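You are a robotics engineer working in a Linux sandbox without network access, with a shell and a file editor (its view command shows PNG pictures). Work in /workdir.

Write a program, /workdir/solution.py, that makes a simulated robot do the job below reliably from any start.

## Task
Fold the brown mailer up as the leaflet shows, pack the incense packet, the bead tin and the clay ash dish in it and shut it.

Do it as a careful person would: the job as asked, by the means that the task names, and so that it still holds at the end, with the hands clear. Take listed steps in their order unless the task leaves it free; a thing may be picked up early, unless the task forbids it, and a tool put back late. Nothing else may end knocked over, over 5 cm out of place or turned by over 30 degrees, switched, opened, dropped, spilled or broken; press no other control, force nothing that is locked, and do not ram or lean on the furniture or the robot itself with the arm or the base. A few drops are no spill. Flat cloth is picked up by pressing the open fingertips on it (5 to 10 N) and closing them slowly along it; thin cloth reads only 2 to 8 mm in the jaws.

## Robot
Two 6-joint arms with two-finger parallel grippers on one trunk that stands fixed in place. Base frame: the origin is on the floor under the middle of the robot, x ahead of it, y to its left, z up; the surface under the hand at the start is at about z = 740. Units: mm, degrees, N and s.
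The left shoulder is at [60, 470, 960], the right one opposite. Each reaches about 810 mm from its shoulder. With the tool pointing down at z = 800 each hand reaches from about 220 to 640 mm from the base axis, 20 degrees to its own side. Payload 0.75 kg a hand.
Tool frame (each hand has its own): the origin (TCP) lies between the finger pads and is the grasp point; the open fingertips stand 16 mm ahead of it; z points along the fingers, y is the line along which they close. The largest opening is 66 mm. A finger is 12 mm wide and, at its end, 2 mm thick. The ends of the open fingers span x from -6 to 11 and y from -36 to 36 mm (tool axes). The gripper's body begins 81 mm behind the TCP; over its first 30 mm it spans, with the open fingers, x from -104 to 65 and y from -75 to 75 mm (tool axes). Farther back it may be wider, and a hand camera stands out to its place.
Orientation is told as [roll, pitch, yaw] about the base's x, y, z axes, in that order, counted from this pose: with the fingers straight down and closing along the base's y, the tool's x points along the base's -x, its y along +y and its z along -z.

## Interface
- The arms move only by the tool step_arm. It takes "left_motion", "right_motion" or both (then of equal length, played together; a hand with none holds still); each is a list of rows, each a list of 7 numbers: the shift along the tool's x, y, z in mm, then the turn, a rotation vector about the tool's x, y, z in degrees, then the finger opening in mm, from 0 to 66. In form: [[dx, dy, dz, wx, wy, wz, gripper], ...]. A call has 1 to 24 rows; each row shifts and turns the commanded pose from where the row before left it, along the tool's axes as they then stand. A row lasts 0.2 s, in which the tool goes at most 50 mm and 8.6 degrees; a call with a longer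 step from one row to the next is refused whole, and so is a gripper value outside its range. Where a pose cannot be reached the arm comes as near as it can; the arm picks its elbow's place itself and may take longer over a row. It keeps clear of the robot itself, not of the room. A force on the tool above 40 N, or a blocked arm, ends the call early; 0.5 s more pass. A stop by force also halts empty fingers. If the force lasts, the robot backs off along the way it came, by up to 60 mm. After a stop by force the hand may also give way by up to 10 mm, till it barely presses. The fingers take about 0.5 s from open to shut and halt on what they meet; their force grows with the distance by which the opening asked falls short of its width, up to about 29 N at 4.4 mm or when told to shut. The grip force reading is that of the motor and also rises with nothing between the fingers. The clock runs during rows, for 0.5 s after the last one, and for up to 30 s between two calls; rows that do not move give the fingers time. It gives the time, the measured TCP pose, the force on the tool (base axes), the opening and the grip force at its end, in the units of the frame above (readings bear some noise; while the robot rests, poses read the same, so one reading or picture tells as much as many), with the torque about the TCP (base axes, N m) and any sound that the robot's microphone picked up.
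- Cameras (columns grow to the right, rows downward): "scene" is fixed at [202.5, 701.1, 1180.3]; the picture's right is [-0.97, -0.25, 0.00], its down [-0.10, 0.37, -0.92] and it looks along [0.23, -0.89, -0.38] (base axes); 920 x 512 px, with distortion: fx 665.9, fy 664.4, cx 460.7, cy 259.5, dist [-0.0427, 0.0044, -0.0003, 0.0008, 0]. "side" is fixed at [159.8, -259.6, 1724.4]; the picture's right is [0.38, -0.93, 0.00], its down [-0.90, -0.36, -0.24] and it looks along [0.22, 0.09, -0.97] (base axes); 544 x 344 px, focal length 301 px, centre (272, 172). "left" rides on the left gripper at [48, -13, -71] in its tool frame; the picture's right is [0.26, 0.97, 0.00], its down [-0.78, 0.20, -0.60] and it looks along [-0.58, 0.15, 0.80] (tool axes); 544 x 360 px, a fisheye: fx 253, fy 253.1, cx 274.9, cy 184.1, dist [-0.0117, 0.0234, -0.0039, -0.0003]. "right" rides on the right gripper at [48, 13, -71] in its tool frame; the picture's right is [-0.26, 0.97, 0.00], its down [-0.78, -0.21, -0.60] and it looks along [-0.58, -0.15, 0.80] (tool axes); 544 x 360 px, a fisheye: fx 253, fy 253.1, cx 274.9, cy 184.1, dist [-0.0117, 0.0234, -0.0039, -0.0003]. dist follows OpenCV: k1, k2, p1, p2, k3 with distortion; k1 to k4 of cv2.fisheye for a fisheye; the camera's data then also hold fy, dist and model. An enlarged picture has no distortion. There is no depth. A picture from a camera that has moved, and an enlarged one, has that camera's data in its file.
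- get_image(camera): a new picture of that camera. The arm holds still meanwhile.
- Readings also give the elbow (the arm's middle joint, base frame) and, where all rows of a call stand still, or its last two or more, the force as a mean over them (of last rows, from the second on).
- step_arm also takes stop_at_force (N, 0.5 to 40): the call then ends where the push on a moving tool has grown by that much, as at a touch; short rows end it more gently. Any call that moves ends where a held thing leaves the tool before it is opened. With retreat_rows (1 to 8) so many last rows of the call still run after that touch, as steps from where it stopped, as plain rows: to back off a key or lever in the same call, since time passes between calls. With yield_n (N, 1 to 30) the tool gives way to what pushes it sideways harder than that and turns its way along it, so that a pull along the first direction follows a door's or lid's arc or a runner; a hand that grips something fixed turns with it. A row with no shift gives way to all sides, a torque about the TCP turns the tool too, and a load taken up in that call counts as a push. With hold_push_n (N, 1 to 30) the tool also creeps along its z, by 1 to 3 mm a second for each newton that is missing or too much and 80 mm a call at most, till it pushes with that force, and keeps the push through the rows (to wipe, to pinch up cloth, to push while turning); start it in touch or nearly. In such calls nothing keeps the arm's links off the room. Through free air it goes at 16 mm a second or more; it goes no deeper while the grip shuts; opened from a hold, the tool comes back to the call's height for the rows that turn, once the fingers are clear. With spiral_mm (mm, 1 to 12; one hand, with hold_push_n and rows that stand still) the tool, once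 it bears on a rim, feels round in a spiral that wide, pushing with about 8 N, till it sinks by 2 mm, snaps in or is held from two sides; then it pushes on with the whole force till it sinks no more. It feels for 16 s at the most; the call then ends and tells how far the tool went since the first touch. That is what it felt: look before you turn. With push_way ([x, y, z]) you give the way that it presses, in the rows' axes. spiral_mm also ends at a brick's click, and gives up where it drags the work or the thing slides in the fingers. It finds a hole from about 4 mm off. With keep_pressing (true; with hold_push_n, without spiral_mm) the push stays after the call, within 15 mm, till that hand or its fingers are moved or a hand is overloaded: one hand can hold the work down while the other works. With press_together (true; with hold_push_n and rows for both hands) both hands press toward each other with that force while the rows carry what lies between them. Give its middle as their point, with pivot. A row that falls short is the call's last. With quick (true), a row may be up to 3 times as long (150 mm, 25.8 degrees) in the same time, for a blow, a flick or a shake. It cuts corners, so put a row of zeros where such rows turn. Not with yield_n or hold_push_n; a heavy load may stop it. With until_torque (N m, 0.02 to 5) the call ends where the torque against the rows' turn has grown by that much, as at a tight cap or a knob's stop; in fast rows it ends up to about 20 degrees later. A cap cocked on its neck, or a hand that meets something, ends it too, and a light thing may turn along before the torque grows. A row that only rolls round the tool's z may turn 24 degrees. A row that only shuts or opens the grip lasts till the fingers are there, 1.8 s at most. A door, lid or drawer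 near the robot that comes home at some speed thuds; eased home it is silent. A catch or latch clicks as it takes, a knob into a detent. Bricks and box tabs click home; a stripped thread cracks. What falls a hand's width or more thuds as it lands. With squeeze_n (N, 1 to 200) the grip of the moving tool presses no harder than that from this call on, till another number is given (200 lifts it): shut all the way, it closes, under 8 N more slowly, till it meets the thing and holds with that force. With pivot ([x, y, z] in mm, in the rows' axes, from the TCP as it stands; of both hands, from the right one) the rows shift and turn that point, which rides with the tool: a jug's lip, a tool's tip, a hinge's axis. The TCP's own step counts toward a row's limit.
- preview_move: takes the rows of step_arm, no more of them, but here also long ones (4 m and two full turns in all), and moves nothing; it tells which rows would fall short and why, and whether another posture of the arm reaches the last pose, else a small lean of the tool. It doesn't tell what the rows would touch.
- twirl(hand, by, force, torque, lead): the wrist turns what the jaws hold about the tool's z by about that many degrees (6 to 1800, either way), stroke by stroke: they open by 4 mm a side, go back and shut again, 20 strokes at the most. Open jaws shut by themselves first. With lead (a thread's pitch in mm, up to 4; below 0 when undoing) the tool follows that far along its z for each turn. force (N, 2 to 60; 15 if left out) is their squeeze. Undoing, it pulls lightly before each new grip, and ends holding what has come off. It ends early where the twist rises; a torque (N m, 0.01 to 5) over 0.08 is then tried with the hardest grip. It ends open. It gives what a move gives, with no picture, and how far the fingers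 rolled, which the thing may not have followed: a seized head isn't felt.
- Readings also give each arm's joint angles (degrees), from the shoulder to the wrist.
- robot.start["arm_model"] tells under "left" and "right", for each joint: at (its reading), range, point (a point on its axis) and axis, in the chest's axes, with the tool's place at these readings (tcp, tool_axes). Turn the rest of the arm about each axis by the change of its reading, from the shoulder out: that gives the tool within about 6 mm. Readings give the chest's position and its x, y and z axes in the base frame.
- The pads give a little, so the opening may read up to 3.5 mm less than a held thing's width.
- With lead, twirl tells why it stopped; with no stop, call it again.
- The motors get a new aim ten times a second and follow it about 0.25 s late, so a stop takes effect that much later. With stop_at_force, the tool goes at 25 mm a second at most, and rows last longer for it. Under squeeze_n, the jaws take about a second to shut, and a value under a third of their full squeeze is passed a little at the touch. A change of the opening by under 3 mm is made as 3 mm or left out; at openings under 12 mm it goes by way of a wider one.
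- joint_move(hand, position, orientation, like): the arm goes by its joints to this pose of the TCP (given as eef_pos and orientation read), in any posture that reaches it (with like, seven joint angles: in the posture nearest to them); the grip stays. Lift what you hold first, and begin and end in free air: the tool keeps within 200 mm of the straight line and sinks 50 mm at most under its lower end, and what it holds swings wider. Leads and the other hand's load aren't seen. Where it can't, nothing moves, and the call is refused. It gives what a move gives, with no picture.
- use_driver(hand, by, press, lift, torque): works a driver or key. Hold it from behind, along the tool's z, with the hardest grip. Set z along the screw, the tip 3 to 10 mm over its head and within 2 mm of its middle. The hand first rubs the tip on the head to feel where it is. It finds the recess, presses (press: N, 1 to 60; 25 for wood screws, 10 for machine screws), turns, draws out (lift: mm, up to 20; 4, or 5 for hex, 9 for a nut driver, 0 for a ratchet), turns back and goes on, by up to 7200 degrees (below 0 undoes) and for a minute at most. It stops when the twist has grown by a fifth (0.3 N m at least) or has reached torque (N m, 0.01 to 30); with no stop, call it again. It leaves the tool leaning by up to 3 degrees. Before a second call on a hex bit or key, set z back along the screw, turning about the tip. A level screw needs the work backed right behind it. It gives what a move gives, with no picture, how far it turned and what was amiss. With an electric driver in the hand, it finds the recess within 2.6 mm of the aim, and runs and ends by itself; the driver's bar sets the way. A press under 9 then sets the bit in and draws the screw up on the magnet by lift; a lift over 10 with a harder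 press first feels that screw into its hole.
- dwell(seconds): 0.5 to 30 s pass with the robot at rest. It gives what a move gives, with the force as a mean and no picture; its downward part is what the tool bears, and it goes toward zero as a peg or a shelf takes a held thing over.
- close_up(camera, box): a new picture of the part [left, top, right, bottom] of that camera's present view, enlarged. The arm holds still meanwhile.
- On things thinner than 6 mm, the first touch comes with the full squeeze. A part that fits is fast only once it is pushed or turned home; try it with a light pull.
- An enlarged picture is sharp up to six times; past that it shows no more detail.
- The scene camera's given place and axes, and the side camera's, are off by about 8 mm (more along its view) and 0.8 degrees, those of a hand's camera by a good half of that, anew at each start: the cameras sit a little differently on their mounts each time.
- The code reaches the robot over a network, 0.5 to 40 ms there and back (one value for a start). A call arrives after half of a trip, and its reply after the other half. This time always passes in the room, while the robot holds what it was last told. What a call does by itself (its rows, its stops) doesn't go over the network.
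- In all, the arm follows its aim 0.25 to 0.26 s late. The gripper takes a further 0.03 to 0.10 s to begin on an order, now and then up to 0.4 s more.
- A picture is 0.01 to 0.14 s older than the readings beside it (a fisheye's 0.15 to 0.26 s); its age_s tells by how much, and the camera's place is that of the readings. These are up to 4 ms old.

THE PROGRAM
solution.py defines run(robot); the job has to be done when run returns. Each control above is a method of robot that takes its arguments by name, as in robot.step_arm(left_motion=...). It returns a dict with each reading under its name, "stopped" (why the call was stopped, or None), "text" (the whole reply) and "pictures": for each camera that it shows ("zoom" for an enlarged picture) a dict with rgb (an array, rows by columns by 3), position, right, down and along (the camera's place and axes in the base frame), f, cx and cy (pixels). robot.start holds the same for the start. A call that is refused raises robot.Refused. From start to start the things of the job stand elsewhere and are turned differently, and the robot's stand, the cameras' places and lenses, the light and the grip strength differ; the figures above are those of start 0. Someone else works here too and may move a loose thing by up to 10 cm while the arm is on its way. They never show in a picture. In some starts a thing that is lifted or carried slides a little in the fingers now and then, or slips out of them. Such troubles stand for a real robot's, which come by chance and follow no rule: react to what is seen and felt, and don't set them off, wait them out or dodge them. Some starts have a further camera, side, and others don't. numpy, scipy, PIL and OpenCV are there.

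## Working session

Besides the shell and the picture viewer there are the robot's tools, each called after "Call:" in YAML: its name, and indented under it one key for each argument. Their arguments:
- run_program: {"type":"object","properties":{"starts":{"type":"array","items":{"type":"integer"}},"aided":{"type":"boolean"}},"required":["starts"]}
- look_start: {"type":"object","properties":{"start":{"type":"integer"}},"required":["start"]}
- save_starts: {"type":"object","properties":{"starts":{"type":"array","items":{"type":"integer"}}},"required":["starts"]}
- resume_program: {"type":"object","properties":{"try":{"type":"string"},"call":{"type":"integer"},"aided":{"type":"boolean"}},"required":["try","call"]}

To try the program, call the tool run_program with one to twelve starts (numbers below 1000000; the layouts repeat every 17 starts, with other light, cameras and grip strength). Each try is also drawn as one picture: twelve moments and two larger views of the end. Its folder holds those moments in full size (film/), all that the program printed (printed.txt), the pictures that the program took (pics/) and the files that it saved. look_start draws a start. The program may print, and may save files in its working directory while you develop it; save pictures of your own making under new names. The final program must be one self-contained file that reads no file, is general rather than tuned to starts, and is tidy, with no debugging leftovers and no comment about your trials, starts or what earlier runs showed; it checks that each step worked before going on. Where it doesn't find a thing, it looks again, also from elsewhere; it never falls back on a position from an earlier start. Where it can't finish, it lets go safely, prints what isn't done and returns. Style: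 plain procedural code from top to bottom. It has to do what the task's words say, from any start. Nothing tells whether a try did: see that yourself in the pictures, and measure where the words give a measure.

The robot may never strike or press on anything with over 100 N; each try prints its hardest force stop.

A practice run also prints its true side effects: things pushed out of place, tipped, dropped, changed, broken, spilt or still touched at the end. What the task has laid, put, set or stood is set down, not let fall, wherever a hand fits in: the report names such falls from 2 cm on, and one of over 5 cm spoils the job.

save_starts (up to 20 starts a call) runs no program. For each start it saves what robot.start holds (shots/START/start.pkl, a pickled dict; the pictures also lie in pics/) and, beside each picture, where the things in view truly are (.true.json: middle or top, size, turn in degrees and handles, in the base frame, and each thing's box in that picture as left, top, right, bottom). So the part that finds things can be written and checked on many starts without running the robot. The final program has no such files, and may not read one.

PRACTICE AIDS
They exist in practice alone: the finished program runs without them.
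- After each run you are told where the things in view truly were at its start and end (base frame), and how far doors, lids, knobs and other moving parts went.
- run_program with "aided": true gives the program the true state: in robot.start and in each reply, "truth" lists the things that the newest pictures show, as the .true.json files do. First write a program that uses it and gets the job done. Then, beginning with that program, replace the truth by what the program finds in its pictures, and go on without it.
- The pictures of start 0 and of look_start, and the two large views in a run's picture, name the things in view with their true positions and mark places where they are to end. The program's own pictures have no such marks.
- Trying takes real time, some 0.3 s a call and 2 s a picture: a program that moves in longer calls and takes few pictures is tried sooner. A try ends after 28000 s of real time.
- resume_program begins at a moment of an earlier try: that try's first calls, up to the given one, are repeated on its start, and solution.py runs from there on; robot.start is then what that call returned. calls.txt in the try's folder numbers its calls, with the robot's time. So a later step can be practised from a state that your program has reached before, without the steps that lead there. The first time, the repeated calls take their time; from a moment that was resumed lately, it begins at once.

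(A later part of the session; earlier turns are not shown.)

```bash
cd /workdir && cat work.py
```

```text
from fit import *

# ---------------------------------------------------------------- working in the mailer's frame

def placed_station(job, p, R, grip, push=NO_PUSH):
    return job.origin + job.frame @ np.asarray(p, float), job.frame @ R, grip, job.frame @ np.asarray(push, float)


def box_path(job, hand, stations, step=25.0):
    return line_path(job, hand, [placed_station(job, *station) for station in stations], step)


def move(job, hand, stations, step=25.0, rest=0, **options):
    """Take the fingertips through stations of (tip, axes, opening[, push]) in the mailer's frame."""
    path = box_path(job, hand, stations, step)
    play(job, {hand: path + path[-1:] * rest}, **options)


def approach(job, hand, p, R, grip, away):
    """Swing a hand to a place some way off a pose, then bring it there straight and exactly."""
    travel(job, hand, *placed_station(job, np.add(p, away), R, grip)[:3])
    arrive(job, hand, box_path(job, hand, [(p, R, grip)]))


def box_pose(job, hand):
    """The aim of a hand's fingertips, in the mailer's frame."""
    p, R = aim_pose(job, hand)
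    return job.frame.T @ (p - job.origin), job.frame.T @ R


def leave(job, hand, *shifts):
    """Take a hand straight away by some shifts in the mailer's frame."""
    p, R = box_pose(job, hand)
    move(job, hand, [(q, R, job.arm[hand].grip) for q in p + np.cumsum(shifts, 0)])


def tool(along, closing, camera=-Y):
    """Tool axes, of the two that point and close alike, with the hand's camera more to the given side."""
    R = axes(along, closing)
    return R if R[:, 0] @ camera > 0 else axes(along, -np.asarray(closing))


def inward(hand, tilt, swing=0.0):
    """The way the fingers point when the hand leans out to its own side, swung about the upright toward the lid."""
    return -np.array([SIDE[hand] * sin(tilt) * cos(swing), sin(tilt) * sin(swing), cos(tilt)])


def hold_down(job, hand, x, y, R, force=20, grip=0):
    """Press the fingertips on flat card, so that the mailer stays where it is."""
    p = np.array([SIDE[hand] * x, y, CARD + np.abs(R[2]) @ [5, 2, 0]])
    approach(job, hand, p + 5 * Z, R, grip, 60 * Z - 30 * R[:, 2])
    move(job, hand, [(p, R, grip), (p, R, grip, -force * Z)], step=6)


def level(job, hand):
    """Roll a hand that presses with two fingertips till both bear alike; on one alone the mailer would pivot."""
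    arm = job.arm[hand]
    for _ in range(7):
        torque, (p, R) = job.frame[:, 0] @ job.reply[hand + "_wrist_torque"], box_pose(job, hand)
        job.probe(("level", round(torque, 2)))
        if abs(torque) < 0.33:
            return
        move(job, hand, [(p, turn(X, 0.8 * torque) @ R, arm.grip, job.frame.T @ arm.push)])


def let_go(job, hand):
    """Take a hand off the mailer, if it holds it."""
    take, (p, R), grip = job.holds.pop(hand, None), box_pose(job, hand), job.arm[hand].grip
    if take in (hold_side, hold_lid):
        move(job, hand, [(p, R, 0)] + [(p, R, 30)] * 3 + [(p - max(60, 95 - p[2]) * R[:, 2], R, 30)], squeeze_n=200)
    elif take:
        move(job, hand, [(p, R, grip), (p + 8 * Z, R, grip)], step=6)
        leave(job, hand, 40 * Z - 50 * R[:, 2])


def hold(job, hand, take, alone=True):
    """Have a hand hold the mailer in a given way; only then does the other let go."""
    if job.holds.get(hand) is not take:
        let_go(job, hand)
        take(job, hand)
        job.holds[hand] = take
    if alone:
        let_go(job, OTHER[hand])


def back_off(job):
    """After trouble, open the fingers a little and take both hands away the way they point."""
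    for hand in sorted(SIDE, key=lambda hand: hand in job.holds):
        for share in (1, 0.5, 0.25):
            try:
                p, R = box_pose(job, hand)
                if hand in job.holds:
                    let_go(job, hand)
                elif p[2] < 260:
                    grip = min(66, max(24, job.reply[hand + "_opening"] + 8))
                    way = share * np.clip(115 - p[2], 70, 115) * unit(0.2 * Z - R[:, 2])
                    move(job, hand, [(p, R, grip)] * 3 + [(p + way, R, grip)], step=15, squeeze_n=200)
                break
            except Failed:
                continue
    park(job, *SIDE)


def slide(job, lie):
    """Slide the mailer to a new lie with the hands that hold it, and let go."""
    count = int(max(np.linalg.norm((lie - job.lie)[:2]) / 10, abs(lie[2] - job.lie[2]) / 4)) + 2
    paths = {}
    for hand in job.holds:
        p, R = box_pose(job, hand)
        push = (-3 if job.holds[hand] is hold_side else -8) * Z
        poses = [(origin + frame @ p, frame @ R) for origin, frame in map(lie_frame, np.linspace(job.lie, lie, count))]
        stations = [(b, axes_there, job.arm[hand].grip, push + (2.5 * unit(b - a + 1e-6) if k else 0))
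                    for k, ((a, _), (b, axes_there)) in enumerate(zip(poses[:1] + poses, poses))]
        paths[hand] = line_path(job, hand, stations, 40)
    play(job, paths)
    set_lie(job, lie)
    for hand in SIDE:
        let_go(job, hand)


def drag(job, lie):
    """Slide the flat blank to a new lie with a hand pressed on each outer wall."""
    for hand, s in SIDE.items():
        ways = [(origin + frame @ [125 * s, 0, CARD + 1], frame @ job.frame.T)
                for origin, frame in map(lie_frame, np.linspace(job.lie, lie, 8))]
        R = min((turn(Z, share * (job.lie[2] - lie[2])) @ leaning(hand, tilt, 35, 0)
                 for tilt in (8, 16, 24, 32, 0) for share in (0.5, 0, 1)),
                key=lambda R: sum(discomfort(tip_joints(hand, tip + up * Z, swung @ R)) for tip, swung in ways
                                  for up in (0, 70)))
        hold_down(job, hand, 125, 0, job.frame.T @ R, force=8)
        job.holds[hand] = hold_down
    slide(job, lie)


def pry(job, hand, pivot, out, length, angle):
    """Tip up a flap that lies flat: one fingertip presses at its crease while the other grips its far edge.

    For a good grip the hand is first rolled till the wrist feels that the far fingertip bears on the table too.
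    """
    grip, pivot, press = min(66.0, length + 5), np.array([*pivot, CARD]), -26 * Z
    flat = -np.degrees((CARD - 0.5) / grip)

    def pose(angle, width):
        across = out * cos(angle) + Z * sin(angle)
        return pivot + across * width / 2, tool(out * sin(angle) - Z * cos(angle), across, -Y - 0.1 * SIDE[hand] * X)

    p, R = pose(flat, grip)
    approach(job, hand, p + 6 * Z, R, grip, 50 * Z)
    job.probe('hover')
    move(job, hand, [(p, R, grip), (p, R, grip, press)], step=5)
    for _ in range(4):
        if job.frame @ np.cross(Z, out) @ job.reply[hand + "_wrist_torque"] < 0.6:
            break
        flat -= 0.6
        move(job, hand, [(*pose(flat, grip), grip, press)])
    job.probe('press')
    move(job, hand, [(*pose(flat, length), length - 15, press)], rest=5, squeeze_n=10)
    width = job.reply[hand + "_opening"]
    job.probe('shut')
    caught = abs(width - length) < 9 and job.reply[hand + "_grip_force"] > 4
    if not caught:
        angle = flat
    move(job, hand, [(*pose(a, width), length - 15, press) for a in np.linspace(flat, angle, 7)[1:]], step=10)
    job.probe('up')
    width = job.reply[hand + "_opening"]
    caught = caught and width > length - 10
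    grip = min(66.0, width + 5)
    p, R = pose(angle, grip)
    move(job, hand, [(*pose(angle, width), grip, press), (p, R, grip, press / 3), (p + 3 * Z, R, grip)], step=10,
         rest=1, squeeze_n=200)
    leave(job, hand, 15 * Z - 20 * R[:, 2])
    return caught


def between(keys, value):
    """The row of a table that belongs to a value of its first column, read between the rows."""
    keys = np.array(keys, float)
    return [np.interp(value, keys[:, 0], column) for column in keys.T[1:]]


def finger_at(point, R, facing, grip=66):
    """The pose in which the tip of one open finger is at a point, with its inner face turned a given way."""
    return point + grip / 2 * R[:, 1] * np.sign(R[:, 1] @ facing), R, grip


def swing(job, hand, pose, first, last, step=12):
    move(job, hand, [pose(a) for a in np.linspace(first, last, int(abs(last - first) / 6) + 2)], step=step)


def behind_back_wall(angle):
    """The left hand's pose with one open finger behind the back wall, as that stands at an angle."""
    tilt, swung, roll = between([(18, 65, 0, 12), (50, 71, 5, 45), (70, 71, 16, 66), (90, 69, 27, 84),
                                 (110, 64, 40, 104), (144, 55, 55, 123)], angle)
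    facing = turn(X, roll) @ Z
    touch = np.array([-74, 54, CARD / 2]) + turn(X, angle) @ [0, 50, -CARD / 2]
    return finger_at(touch, tool(inward("left", tilt, swung), facing, -Y - Z), facing)


def behind_front_wall(angle, lift=0.0, grip=66):
    """The left hand's pose with one open finger carrying the front wall, the base tipped up by lift."""
    lean = angle + lift
    way = np.array([0, -cos(lean), sin(lean)])
    crease = np.array([-40, 54 - 108 * cos(lift), CARD / 2 + 108 * sin(lift)]) + CARD / 2 * np.cross(X, way)
    if lean < 90:
        touch = crease + 63 * way - np.interp(lean, [15, 50, 90], [12, 25, 15 + lift / 4]) * Z
    else:
        touch = crease + (48 - lift / 4) * way
    return finger_at(touch, tool(inward("left", lift / 4), Y, X), Y, grip)


def on_back_ear(angle, grip=0):
    """The left hand's pose with the flat back ear between its fingers, as the back wall stands at an angle."""
    up = turn(X, angle) @ Y
    return np.array([-106, 54, CARD / 2]) + 32 * up, tool(X * sin(45) - up * cos(45), np.cross(X, up), -X), grip


def crease(job, hand, pose, push, seconds=8):
    """Keep a flap pressed over for a while, so that its crease takes the bend."""
    move(job, hand, [(*pose, push)], step=10)
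    job.robot.dwell(seconds=seconds)


def hold_outer_wall(job, hand):
    """Press an outer wall on the table with two fingertips, first rocking it down if it is tipped up."""
    R, s = tool(inward(hand, 40), Y, SIDE[hand] * X), SIDE[hand]
    lift = max(job.angles.pop("base", 0) + 20, 35)

    def pose(angle):
        return np.array([142 * s, 87 - 95 * cos(angle), CARD + 3 + 95 * sin(angle)]), R, 66

    travel(job, hand, *placed_station(job, *pose(lift))[:3])
    swing(job, hand, pose, lift, 3)
    move(job, hand, [pose(0), (*pose(0), -26 * Z)], step=6)
    level(job, hand)


def hold_back_wall(job, hand):
    """Press the back wall on the table while it still lies flat."""
    hold_down(job, hand, 72, 100, axes(inward(hand, 35, 15), turn(Z, 200) @ X))


def tip_base(job):
    """By the front wall tip up the base and rock it down again, so that the back wall comes off the table."""
    def pose(lift):
        return behind_front_wall(np.interp(lift, [0, 12, 70], [18, 32, 40]), lift)

    p, R, grip = pose(0)
    approach(job, "left", p - 8 * Y, R, grip, 50 * Z)
    swing(job, "left", pose, 0, 77)
    job.robot.dwell(seconds=4)
    swing(job, "left", pose, 77, 36)
    leave(job, "left", [-30, -10, 60])
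    job.angles.update(base=35, back=35, front=22)
    hold(job, "right", hold_outer_wall)


def raise_front_wall(job, angle):
    p, R, grip = behind_front_wall(angle)
    approach(job, "left", p - 8 * Y, R, grip, 50 * Z)
    swing(job, "left", behind_front_wall, angle, 138)
    crease(job, "left", behind_front_wall(145), 25 * np.array([0, sin(20), -cos(20)]))
    job.probe("front")
    swing(job, "left", behind_front_wall, 134, 70)
    leave(job, "left", [-20, 0, 70])


def lift_back_wall(job):
    p, R, grip = on_back_ear(50, 50)
    approach(job, "left", p, R, grip, -60 * R[:, 2])
    move(job, "left", [(p, R, 0)], rest=4, squeeze_n=200)
    swing(job, "left", on_back_ear, 50, 104)
    job.robot.dwell(seconds=4)
    swing(job, "left", on_back_ear, 104, 60)
    p, R, grip = on_back_ear(60, 30)
    move(job, "left", [(p, R, grip), (p, R, grip), (p - 50 * R[:, 2], R, grip)])


def raise_back_wall(job, angle):
    p, R, grip = behind_back_wall(angle - 18)
    approach(job, "left", p - 75 * X, R, grip, 20 * Z)
    move(job, "left", [(p, R, grip)], step=12)
    swing(job, "left", behind_back_wall, angle - 18, 138)
    crease(job, "left", behind_back_wall(145), 20 * np.array([0, -sin(15), -cos(15)]))
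    job.probe("back")
    swing(job, "left", behind_back_wall, 134, 66)
    leave(job, "left", [-90, 10, 20])


def behind_ear(hand, wall, wall_angle, angle):
    """A pose with one fingertip low on an ear's outer face; a push higher up would bend the wall instead."""
    name, s, end = "%s %s ear" % (hand, wall), SIDE[hand], 1 if wall == "back" else -1
    R, p = panel_poses({wall: wall_angle, name: max(angle, -10)})[name]
    short = max(-10 - angle, 0) * 0.7
    keys = {"back": [(10, 50, 22, 40), (60, 50, 10, 22), (90, 50, -2, 20), (125, 50, -12, 0)],
            "front": [(10, 48, -14, 40), (60, 48, -8, 22), (90, 48, -5, 20), (125, 48, 0, 0)]}
    tilt, swung, grip = between(keys[wall], angle)
    along = inward(hand, tilt, swung)
    hand_axes = tool(along, np.cross(along, Z), -Z)
    off = CARD / 2 + abs(R[:, 2] @ hand_axes[:, 0]) * 5.5
    return finger_at(p + R @ [130 * s, 68 * end, -off] + short * end * Y, hand_axes, -end * Y, grip + short)


def fold_ear(job, hand, wall, wall_angle, reach=148):
    """Sweep an ear inward, well past its place."""
    s = SIDE[hand]

    def pose(angle):
        return behind_ear(hand, wall, wall_angle, angle)

    p, R, grip = pose(-46)
    approach(job, hand, p, R, grip, 50 * s * X + 20 * Z)
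    swing(job, hand, pose, -46, 40)
    job.probe(wall)
    swing(job, hand, pose, 40, reach)
    crease(job, hand, pose(reach), -1.0 * s * X)
    job.probe(wall)
    swing(job, hand, pose, reach, 125)
    leave(job, hand, 25 * s * X + 3 * Z, 55 * s * X + 25 * Z)


def square_front_wall(job):
    """Push the front wall upright again, till its ears stand on the floor."""
    def pose(angle):
        return behind_front_wall(angle, grip=40)

    approach(job, "left", *pose(70), 45 * Z)
    swing(job, "left", pose, 70, 96, step=6)
    job.probe("front")
    swing(job, "left", pose, 96, 78)
    leave(job, "left", 70 * Z)


def square_back_wall(job):
    """Push the back wall upright again with shut fingers, till its ears stand on the floor."""
    def pose(angle):
        return np.array([-76, 54, CARD / 2]) + turn(X, angle) @ [0, 50, -CARD / 2 - 2], behind_back_wall(105)[1], 0

    approach(job, "left", *pose(55), [-70, 25, 15])
    swing(job, "left", pose, 55, 95, step=6)
    job.probe("back")
    swing(job, "left", pose, 95, 72)
    leave(job, "left", [-85, 35, 25])


def hold_floor(job, hand):
    """Press the mailer's floor down with one open finger, the hand astride the side wall on its own side."""
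    R = tool(inward(hand, -3), X, Y)
    p, _, grip = finger_at(np.array([SIDE[hand] * 58, -18, CARD]), R, SIDE[hand] * X)
    approach(job, hand, p + 5 * Z, R, grip, 80 * Z)
    move(job, hand, [(p, R, grip), (p, R, grip, -18 * Z)], step=6)


def on_inner_wall(hand, outer, top, inner, reach):
    """A point on the outer face of an inner wall, some way from its crease."""
    R, p = panel_poses({hand + " outer": outer, hand + " top": top, hand + " inner": inner})[hand + " inner"]
    return p + R @ [SIDE[hand] * (163.2 + reach), -14, -CARD / 2]


def raise_side(job, hand):
    """Slip a finger under the tipped-up inner wall, and by it raise the outer wall and bend its top over."""
    s, R = SIDE[hand], tool(inward(hand, 55), X, -Y)
    start = np.array([240 * s, -14, 4.5])
    approach(job, hand, *finger_at(start, R, Z), 50 * Z)
    folds = [(outer, 3) for outer in range(5, 95, 8)] + [(91, top) for top in range(12, 60, 10)]
    stations = [finger_at(on_inner_wall(hand, outer, top, 14, 40), R, Z) for outer, top in folds]
    move(job, hand, [finger_at(start - 30 * s * X, R, Z)] + stations[:6], step=14)
    job.probe("half")
    move(job, hand, stations[6:], step=14)
    job.probe("raised")
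    job.robot.dwell(seconds=3)
    move(job, hand, stations[:5:-1])
    leave(job, hand, 50 * s * X + 30 * Z)


def astride(hand, x, z, out, tilt=0, push=0):
    """A pose with one fingertip in the box at x and z and the other outside the side wall, clear of the lid."""
    s, R = SIDE[hand], turn(X, 10) @ tool(inward(hand, tilt), X, Y)
    return (*finger_at(np.array([s * x, -8, z]), R, s * X, (out - x) / cos(tilt)), -push * Z)


ROLL = [(195, 92, 245, 12), (100, 96, 150, 12), (78, 91, 128, 12), (66, 80, 112, 12), (61, 68, 104, 12),
        (60, 59, 96, 12, 1), (59, 50, 94, 10, 2), (57, 39, 93.5, 8, 2), (56, 26, 94, 4, 2), (56, 12, 94, 0, 2),
        (56, 4, 94, 0, 4)]
ROLL_AGAIN = [(96, 100, 152, 15), (96, 78, 152, 15), (96, 64, 150, 15), (72, 65, 122, 15), (56, 66, 104, 15),
              (55, 64, 97, 14)]


def bent(job, hand):
    """By how much an inner wall is bent against its outer wall."""
    return job.angles[hand + " top"] + job.angles[hand + " inner"]


def roll_side(job, hand):
    """Sweep the inner wall over the ears with one finger, down to the floor, while the other comes down outside."""
    stations = [astride(hand, *station) for station in (ROLL_AGAIN + ROLL[5:] if bent(job, hand) > 90 else ROLL)]
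    approach(job, hand, *stations[0][:3], 40 * Z)
    move(job, hand, stations[1:3], step=14)
    move(job, hand, stations[3:], step=6)
    job.probe("down")


def clamp_side(job, hand):
    """Pinch a rolled side shut at its foot, which grips the ears in it, and press the mailer on the table."""
    move(job, hand, [astride(hand, 84, 4, 94.5, 0, 4)], step=2, squeeze_n=200)
    p, R = astride(hand, 85, 4, 95)[:2]
    move(job, hand, [(p, R, 0, -4 * Z)], rest=3)
    move(job, hand, [(p, R, 0, -20 * Z)], squeeze_n=9)
    job.probe("clamped")


def seat_side(job, hand, clicks):
    """From the clamp, take the side higher up and wipe it down till its tabs have clicked into their slots."""
    p, R = astride(hand, 85, 4, 95)[:2]
    for squeeze in (9, 14, 22):
        move(job, hand, [(p, R, 0), (p, R, 14), (p, R, 14), (p + 13 * Z, R, 14)], step=6)
        move(job, hand, [(p + 13 * Z, R, 0)], rest=5, squeeze_n=squeeze)
        move(job, hand, [(p + 11 * Z, R, 0, -10 * Z), (p, R, 0, -20 * Z)], step=3, rest=1)
        if job.clicks > clicks:
            return
    raise Failed("the tabs of the %s side did not click home" % hand)


def hold_side(job, hand):
    """Pinch a finished side from above, higher than what lies in the box, and press it on the table."""
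    p, R = astride(hand, 84, 34, 96)[:2]
    approach(job, hand, p, R, 30, -55 * R[:, 2])
    move(job, hand, [(p, R, 0)], rest=4, squeeze_n=16)
    if not 5 < job.reply[hand + "_opening"] < 14:
        raise Failed("the %s hand did not catch the side" % hand)
    move(job, hand, [(p, R, 0, -12 * Z)])


# ---------------------------------------------------------------- the lid

def lid_pose(name, **angles):
    """The turn and shift of a panel of the lid, with the mailer folded up."""
    return panel_poses({"back": 89, **{key.replace("_", " "): angle for key, angle in angles.items()}})[name]


def from_side(hand, tilt, swung=0):
    """Tool axes for a hand that reaches in from its own side, closing level."""
    along = inward(hand, tilt, swung)
    return tool(along, np.cross(along, Z), -Z)


def over_flap(hand):
    """A pose with the standing tuck flap between the fingers, taken from above."""
    R, p = lid_pose("flap")
    return p + R @ [8 * SIDE[hand], 250, 0], tool(inward(hand, 25), Y, SIDE[hand] * X), 0


def on_flap(hand, angle, grip=0):
    """A pose with a corner of the tuck flap between the fingers."""
    s, (R, p) = SIDE[hand], lid_pose("flap", flap=angle)
    return p + R @ [58 * s, 254, 0], R @ tool([-s * cos(8), -sin(8), 0], Z, Y), grip


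def round_wing(hand, angle):
    """A pose with the front finger's tip on the outer face of a wing, and the other finger behind the lid."""
    s, (R, p) = SIDE[hand], lid_pose(hand + " wing", **{hand + "_wing": angle})
    swung, grip, push = between([(0, 30, 0, 0), (30, 26, 0, 0.8), (60, 12, 44, 1.4), (90, 0, 52, 2), (105, 0, 49, 2),
                                 (120, 0, 39, 2), (140, 0, 29, 1.6), (160, 0, 17, 1)], angle)
    return (*finger_at(p + R @ [122 * s, 174, -CARD / 2], from_side(hand, 70, swung), Y, grip),
            push * (R[:, 2] if angle < 100 else -s * X))


def round_corner(lid, flap, reach, push=0):
    """The left hand's pose with one fingertip on the tuck flap and the other, as far as it reaches, on the lid."""
    (R1, p1), (R2, p2) = lid_pose("lid", lid=lid), lid_pose("flap", lid=lid, flap=flap)
    R = turn(X, np.interp(lid, [10, 60], [0, 20])) @ tool(inward("left", 16), Y, X)
    touch, across = p2 + R2 @ [18, 222 + reach, -CARD / 2], R[:, 1] * np.sign(R[1, 1])
    grip = min(66, ((touch - p1) @ R1[:, 2] + CARD / 2 + 2) / -(across @ R1[:, 2]))
    return *finger_at(touch, R, Y, grip), push * R2[:, 2]


CLOSING = [(0, 55, 38), (6, 76, 38), (14, 98, 38), (24, 114, 36), (38, 120, 33), (52, 120, 31), (62, 117, 29),
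           (71, 112, 27)]


def on_side_top(hand):
    return np.array([88.5 * SIDE[hand], -6, 71.5]), from_side(hand, 67), 62


def hold_side_top(job, hand):
    """Press the mailer on the table with both fingers laid on the top of a side wall, clear of the lid's way."""
    p, R, grip = on_side_top(hand)
    approach(job, hand, p + 6 * Z, R, grip, 20 * Z - 40 * R[:, 2])
    move(job, hand, [(p, R, grip), (p, R, grip, -15 * Z)], step=6)
    level(job, hand)


def insist(job, hand, times=2):
    """Lead the commands by what the hand falls short of its aim, against something that yields."""
    arm = job.arm[hand]
    for _ in range(times):
        if np.linalg.norm(aim_pose(job, hand)[0] - tip_pose(job, hand)[0]) > 2.5:
            arm.drift = arm.drift + 0.8 * np.clip(arm.aim - true_joints(job, hand), -1.5, 1.5)
            play(job, {hand: [held_row(job, hand)]})


def pinch(job, hand, pose, depth):
    """Slide the open fingers over card and shut them on it."""
    p, R, _ = pose
    approach(job, hand, p, R, 44, -depth * R[:, 2])
    move(job, hand, [(p, R, 0)], rest=4, squeeze_n=200)
    if not 1 < job.reply[hand + "_opening"] < 5:
        raise Failed("the %s hand did not catch the card" % hand)


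def unpinch(job, hand, depth, grip=44):
    p, R = box_pose(job, hand)
    move(job, hand, [(p, R, grip)] * 3 + [(p - depth * R[:, 2], R, grip)])


def hold_lid(job, hand):
    """Take the tuck flap from above and press the mailer on the table through its lid."""
    pinch(job, hand, over_flap(hand), 60)
    move(job, hand, [(*over_flap(hand), -16 * Z)])


def fold_wing(job, hand):
    """Sweep a wing round and squeeze it toward the lid, well past its place."""
    def pose(angle):
        return round_wing(hand, angle)

    approach(job, hand, *pose(-22)[:3], 50 * SIDE[hand] * X + 20 * Y + 20 * Z)
    for first, last in ((-22, 30), (30, 60), (60, 90), (90, 120), (120, 156)):
        swing(job, hand, pose, first, last)
    job.robot.dwell(seconds=8)
    swing(job, hand, pose, 156, 90)
    leave(job, hand, 60 * SIDE[hand] * X + 20 * Z)


def fold_flap(job, hand):
    """Take the tuck flap by a corner and bend it over."""
    def pose(angle):
        return (*on_flap(hand, angle), angle / 75 * Y)

    pinch(job, hand, on_flap(hand, 0), 70)
    swing(job, hand, pose, 0, 100)
    job.robot.dwell(seconds=4)
    job.probe("flap")
    swing(job, hand, pose, 100, 56)
    unpinch(job, hand, 70, 30)


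def tuck_flap(job):
    """Bring the lid down by its front corner, from where it stands, the tuck flap bent in behind the front wall."""
    stations = [station for station in CLOSING if station[0] > job.angles["lid"] - 8]
    lid, _, reach = stations[0]
    approach(job, "left", *round_corner(lid, min(job.angles["flap"], 100) - 20, reach)[:3], 30 * Z)
    for station in stations:
        move(job, "left", [round_corner(*station)], step=7)
        insist(job, "left")
        job.probe(station)


def on_lid(lid, along, push=0):
    """The left hand's pose with its rear fingertip on the lid and the other in front of the mailer."""
    R1, p1 = lid_pose("lid", lid=lid)
    R = turn(X, np.interp(lid, [65, 90], [20, 8])) @ tool(inward("left", 16), Y, X)
    return *finger_at(p1 + R1 @ [18, along, -CARD / 2 - 2], R, -Y), push * R1[:, 2]


def close_lid(job):
    """Press the lid home, and keep it down till its crease has taken the bend."""
    for station in ((71, 184, 1), (78, 188, 2), (84, 192, 3), (90, 195, 4), (90, 195, 10)):
        move(job, "left", [on_lid(*station)], step=7, rest=1)
    job.robot.dwell(seconds=10)
```

```bash
cd /workdir && cat steps.py
```

```text
from pack import *

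# ---------------------------------------------------------------- the job, step by step

def persist(job, what, hinges, step, *args):
    """Repeat a step till it reports success; after trouble, back off and look afresh at the hinges it works on."""
    for _ in range(4):
        try:
            if step(job, *args):
                return
            print("Not yet done: " + what)
        except Failed as trouble:
            if job.carrying:
                raise
            print("Not yet done: %s (%s)" % (what, trouble))
            back_off(job)
            look(job, "right" if "right" in args else "left", *hinges)
    raise Failed("could not " + what)


def folded(job, hand, least, **expected):
    """Look whether some hinges, which should now stand at given angles, stand at some least angle."""
    expected = {name.replace("_", " "): angle for name, angle in expected.items()}
    job.angles.update(expected)
    look(job, hand, *expected)
    return all(job.angles[name] >= least for name in expected)


def in_place(job, *slack):
    return np.all(np.abs(job.lie - WORK_LIE) <= slack)


def get_bearings(job):
    """Find the flat blank, and on it calibrate both arms."""
    pictures = list(job.robot.start["pictures"].values())
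    for eye, target in TABLE_VIEWS[1:4]:
        set_lie(job, max(map(search_blank, pictures))[1])
        job.lies.append(job.lie)
        park(job, *SIDE)
        if all(survey(job, hand, range(8)) >= 3 for hand in SIDE):
            calibrate(job)
            return
        pictures = [table_view(job, hand, eye, target) for hand in SIDE]
    raise Failed("could not find the mailer")


def lay_out(job):
    """Clear a place in front of the robot and slide the flat blank there, square to the arms."""
    find_things(job, list(SIZES))
    for attempt in range(5):
        if in_place(job, 5, 7, 2.5):
            make_room(job, work_area(job.lie))
            return
        make_room(job, swept_area(job, WORK_LIE))
        drag(job, WORK_LIE + 0.07 * (WORK_LIE - job.lie))
        job.lies.append(job.lie)
        park(job, *SIDE)
        for hand in SIDE:
            survey(job, hand, range(attempt % 2, 8, 2))
        calibrate(job)
        job.probe(("dragged", job.lie))
    raise Failed("could not slide the mailer into reach")


def keep_in_place(job):
    """Slide the mailer back by its outer walls, if it has crept away."""
    for _ in range(2):
        if not in_place(job, 8, 14, 5):
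            for hand in SIDE:
                hold(job, hand, hold_outer_wall, alone=False)
            slide(job, WORK_LIE)
            look(job, "left")


def recentre(job):
    """Slide the open box back by its sides, if it has crept away."""
    if not in_place(job, 10, 10, 5):
        for hand in SIDE:
            hold(job, hand, hold_side, alone=False)
        slide(job, WORK_LIE)
        look(job, "left")


def loosen_inner_wall(job, hand):
    hold(job, OTHER[hand], hold_outer_wall if hand == "right" else hold_back_wall)
    if pry(job, hand, (165 * SIDE[hand], 0), SIDE[hand] * X, 58.4, 38):
        job.angles[hand + " inner"] = 14
        return True
    return folded(job, hand, 9, **{hand + " inner": 0})


def loosen_front_wall(job):
    hold(job, "right", hold_back_wall)
    if pry(job, "left", (-40, -58.5), -Y, 58.5, 50):
        job.angles["front"] = 18
        return True
    return folded(job, "left", 12, front=0)


def loosen_back_wall(job):
    if job.angles.get("back", 0) < 15:
        hold(job, "right", hold_back_wall)
        tip_base(job)
    return folded(job, "left", 15, front=22, back=35)


def stand_front_wall(job):
    keep_in_place(job)
    hold(job, "right", hold_outer_wall)
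    raise_front_wall(job, np.clip(job.angles["front"] - 2, 15, 60))
    return folded(job, "left", 76, front=87)


def half_raise_back_wall(job):
    keep_in_place(job)
    hold(job, "right", hold_outer_wall)
    lift_back_wall(job)
    return folded(job, "left", 45, back=52)


def stand_back_wall(job):
    keep_in_place(job)
    hold(job, "right", hold_outer_wall)
    raise_back_wall(job, min(job.angles["back"] + 6, 70))
    return folded(job, "left", 76, back=87)


def turn_in_ears(job, hand):
    keep_in_place(job)
    if job.holds.get(OTHER[hand]) is not hold_outer_wall:
        hold(job, OTHER[hand], hold_outer_wall)
        look(job, hand)
    ears = {"%s %s ear" % (hand, wall): wall for wall in ("front", "back")}
    for name, wall in ears.items():
        if job.angles[name] < 72:
            fold_ear(job, hand, wall, 86)
            job.angles[name] = 87
    job.angles.update(front=82, back=78)
    return folded(job, hand, 72, **{name: job.angles[name] for name in ears})


def square_walls(job):
    """Folding the ears bends their walls outward, and then the ears stand too high for the sides to go over them."""
    if min(job.angles["front"], job.angles["back"]) < 85:
        hold(job, "right", hold_outer_wall)
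        look(job, "left", "front", "back")
        for wall, square in (("front", square_front_wall), ("back", square_back_wall)):
            if job.angles[wall] < 86:
                square(job)
    return folded(job, "left", 85, front=88, back=88)


def stand_outer_wall(job, hand):
    hold(job, OTHER[hand], hold_floor if hand == "left" else hold_side)
    look(job, hand)
    if bent(job, hand) < 55:
        raise_side(job, hand)
        job.angles.update({hand + " top": 12, hand + " inner": 21})
    return folded(job, hand, 30, **{hand + " outer": 48})


def lock_side(job, hand):
    """Raise a side, roll its inner wall over the ears and click it home; the hand goes on holding it."""
    if hand == "left":
        persist(job, "square the walls", ["front", "back"], square_walls)
    if not stand_outer_wall(job, hand):
        return False
    clicks = job.clicks
    roll_side(job, hand)
    job.angles.update({hand + " outer": 52, hand + " top": 32, hand + " inner": 73})
    clamp_side(job, hand)
    job.holds[hand] = hold_side
    seat_side(job, hand, clicks)
    done = {"outer": 90, "top": 83, "inner": 97, "front ear": 90, "back ear": 90}
    job.angles.update({hand + " " + part: angle for part, angle in done.items()})
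    job.firm.update(hand + " " + part for part in done)
    return True


def contents(job, names):
    """Those of the named things that are seen in the box; for one that is missing, the other hand looks too."""
    seen = {}
    for hand in SIDE:
        if len(seen) < len(names):
            park(job, OTHER[hand])
            camera = look(job, hand)
            things = [spot_thing(camera, name, patch(job.origin + CARD * Z, 110, CELL)) for name in names]
            job.probe(("packed", things))
            seen = {thing.name: thing for thing in things if thing.score > 0.3 and in_box(job, thing)} | seen
    return seen


def pack_thing(job, name):
    """Set a thing in the box, where those before it leave most room, and push it to its own end if it has one."""
    names, (end, y) = list(PACKING)[:list(PACKING).index(name) + 1], PACKING[name]
    if name in job.handled:
        job.packed = contents(job, names)
    if name not in job.packed:
        recentre(job)
        if name in job.handled:
            find_things(job, [name])
        job.handled.add(name)
        place = max((np.array([x, y, CARD]) for x in range(-16, 17, 2)),
                    key=lambda place: clearance(job, name, place, job.packed.values()))
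        handle(job, name, packing_lean(y), lambda hand: put_in(job, hand, name, place))
        job.packed = contents(job, names)
    for _ in range(3):
        if name not in job.packed:
            return False
        xs = [in_mailer_frame(job, job.packed[other].place)[0] for other in names if other in job.packed]
        way = np.sign(xs[-1] - np.mean(xs[:-1] or 0))
        if not end or way * xs[-1] > end - 5:
            break
        park(job, *SIDE)
        shove(job, job.packed[name], way * end)
        job.packed = contents(job, names)
    return name in job.packed


def pack_things(job):
    """Pack the three things side by side, clear of where the wings and the flap will come."""
    for name in PACKING:
        persist(job, "pack the " + name, [], pack_thing, name)


def turn_in_wing(job, hand):
    park(job, *SIDE)
    hold(job, OTHER[hand], hold_lid)
    look(job, hand)
    fold_wing(job, hand)
    done = folded(job, hand, 86, **{hand + " wing": 95})
    let_go(job, OTHER[hand])
    return done


def turn_in_flap(job):
    park(job, *SIDE)
    look(job, "right")
    hold(job, "right", hold_side_top)
    look(job, "left")
    fold_flap(job, "left")
    return folded(job, "left", 42, flap=54)


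def shut_lid(job):
    if job.holds.get("right") is not hold_side_top:
        hold(job, "right", hold_side_top)
        look(job, "left", "lid", "flap")
    if job.angles["lid"] < 75:
        tuck_flap(job)
    else:
        approach(job, "left", *on_lid(71, 184)[:3], 30 * Z)
    close_lid(job)
    job.holds["left"] = hold_down
    for hand in ("right", "left"):
        let_go(job, hand)
    job.angles.update(lid=91, flap=88)
    park(job, *SIDE)
    return folded(job, "left", 65, lid=91, flap=115) and job.angles["lid"] > 87


def raise_walls(job):
    for hand in ("right", "left"):
        persist(job, "pry up the %s inner wall" % hand, [hand + " inner"], loosen_inner_wall, hand)
    persist(job, "pry up the front wall", ["front"], loosen_front_wall)
    persist(job, "bring the back wall off the table", ["front", "back"], loosen_back_wall)
    persist(job, "raise the front wall", ["front"], stand_front_wall)
    persist(job, "lift the back wall", ["back"], half_raise_back_wall)
    persist(job, "raise the back wall", ["back"], stand_back_wall)


def fold_ears(job):
    for hand in SIDE:
        persist(job, "fold the %s ears in" % hand, [hand + " front ear", hand + " back ear"], turn_in_ears, hand)


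def roll_sides(job):
    for hand in SIDE:
        persist(job, "roll and lock the %s side" % hand, [hand + " outer", "front", "back"], lock_side, hand)
    job.angles.update(front=89, back=90)
    job.firm.update(("front", "back"))
    slide(job, WORK_LIE - [0, 6, 0])
    park(job, *SIDE)
    look(job, "right")


def fold_wings(job):
    recentre(job)
    for hand in SIDE:
        persist(job, "fold the %s wing" % hand, [hand + " wing"], turn_in_wing, hand)


def shut(job):
    persist(job, "fold the tuck flap", ["flap"], turn_in_flap)
    persist(job, "shut the lid", ["lid", "flap"], shut_lid)
    park(job, *SIDE)


STAGES = [("find the mailer", get_bearings), ("lay it out", lay_out), ("raise its front and back", raise_walls),
          ("fold its ears in", fold_ears), ("roll and lock its sides", roll_sides), ("pack it", pack_things),
          ("fold its wings", fold_wings), ("shut it", shut)]


def give_up(job):
    """Let go safely; what cannot be set down is kept in the fingers rather than dropped."""
    try:
        if job.lie is not None and not job.carrying:
            back_off(job)
    except (Failed, job.robot.Refused) as trouble:
        print("The hands could not be taken clear: %s." % trouble)


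def run(robot):
    job = new_job(robot)
    for number, (_, stage) in enumerate(STAGES):
        try:
            stage(job)
        except (Failed, robot.Refused) as trouble:
            give_up(job)
            print("Stopped: %s. Not done: %s." % (trouble, "; ".join(what for what, _ in STAGES[number:])))
            return
    print("The mailer is folded, packed and shut.")
```

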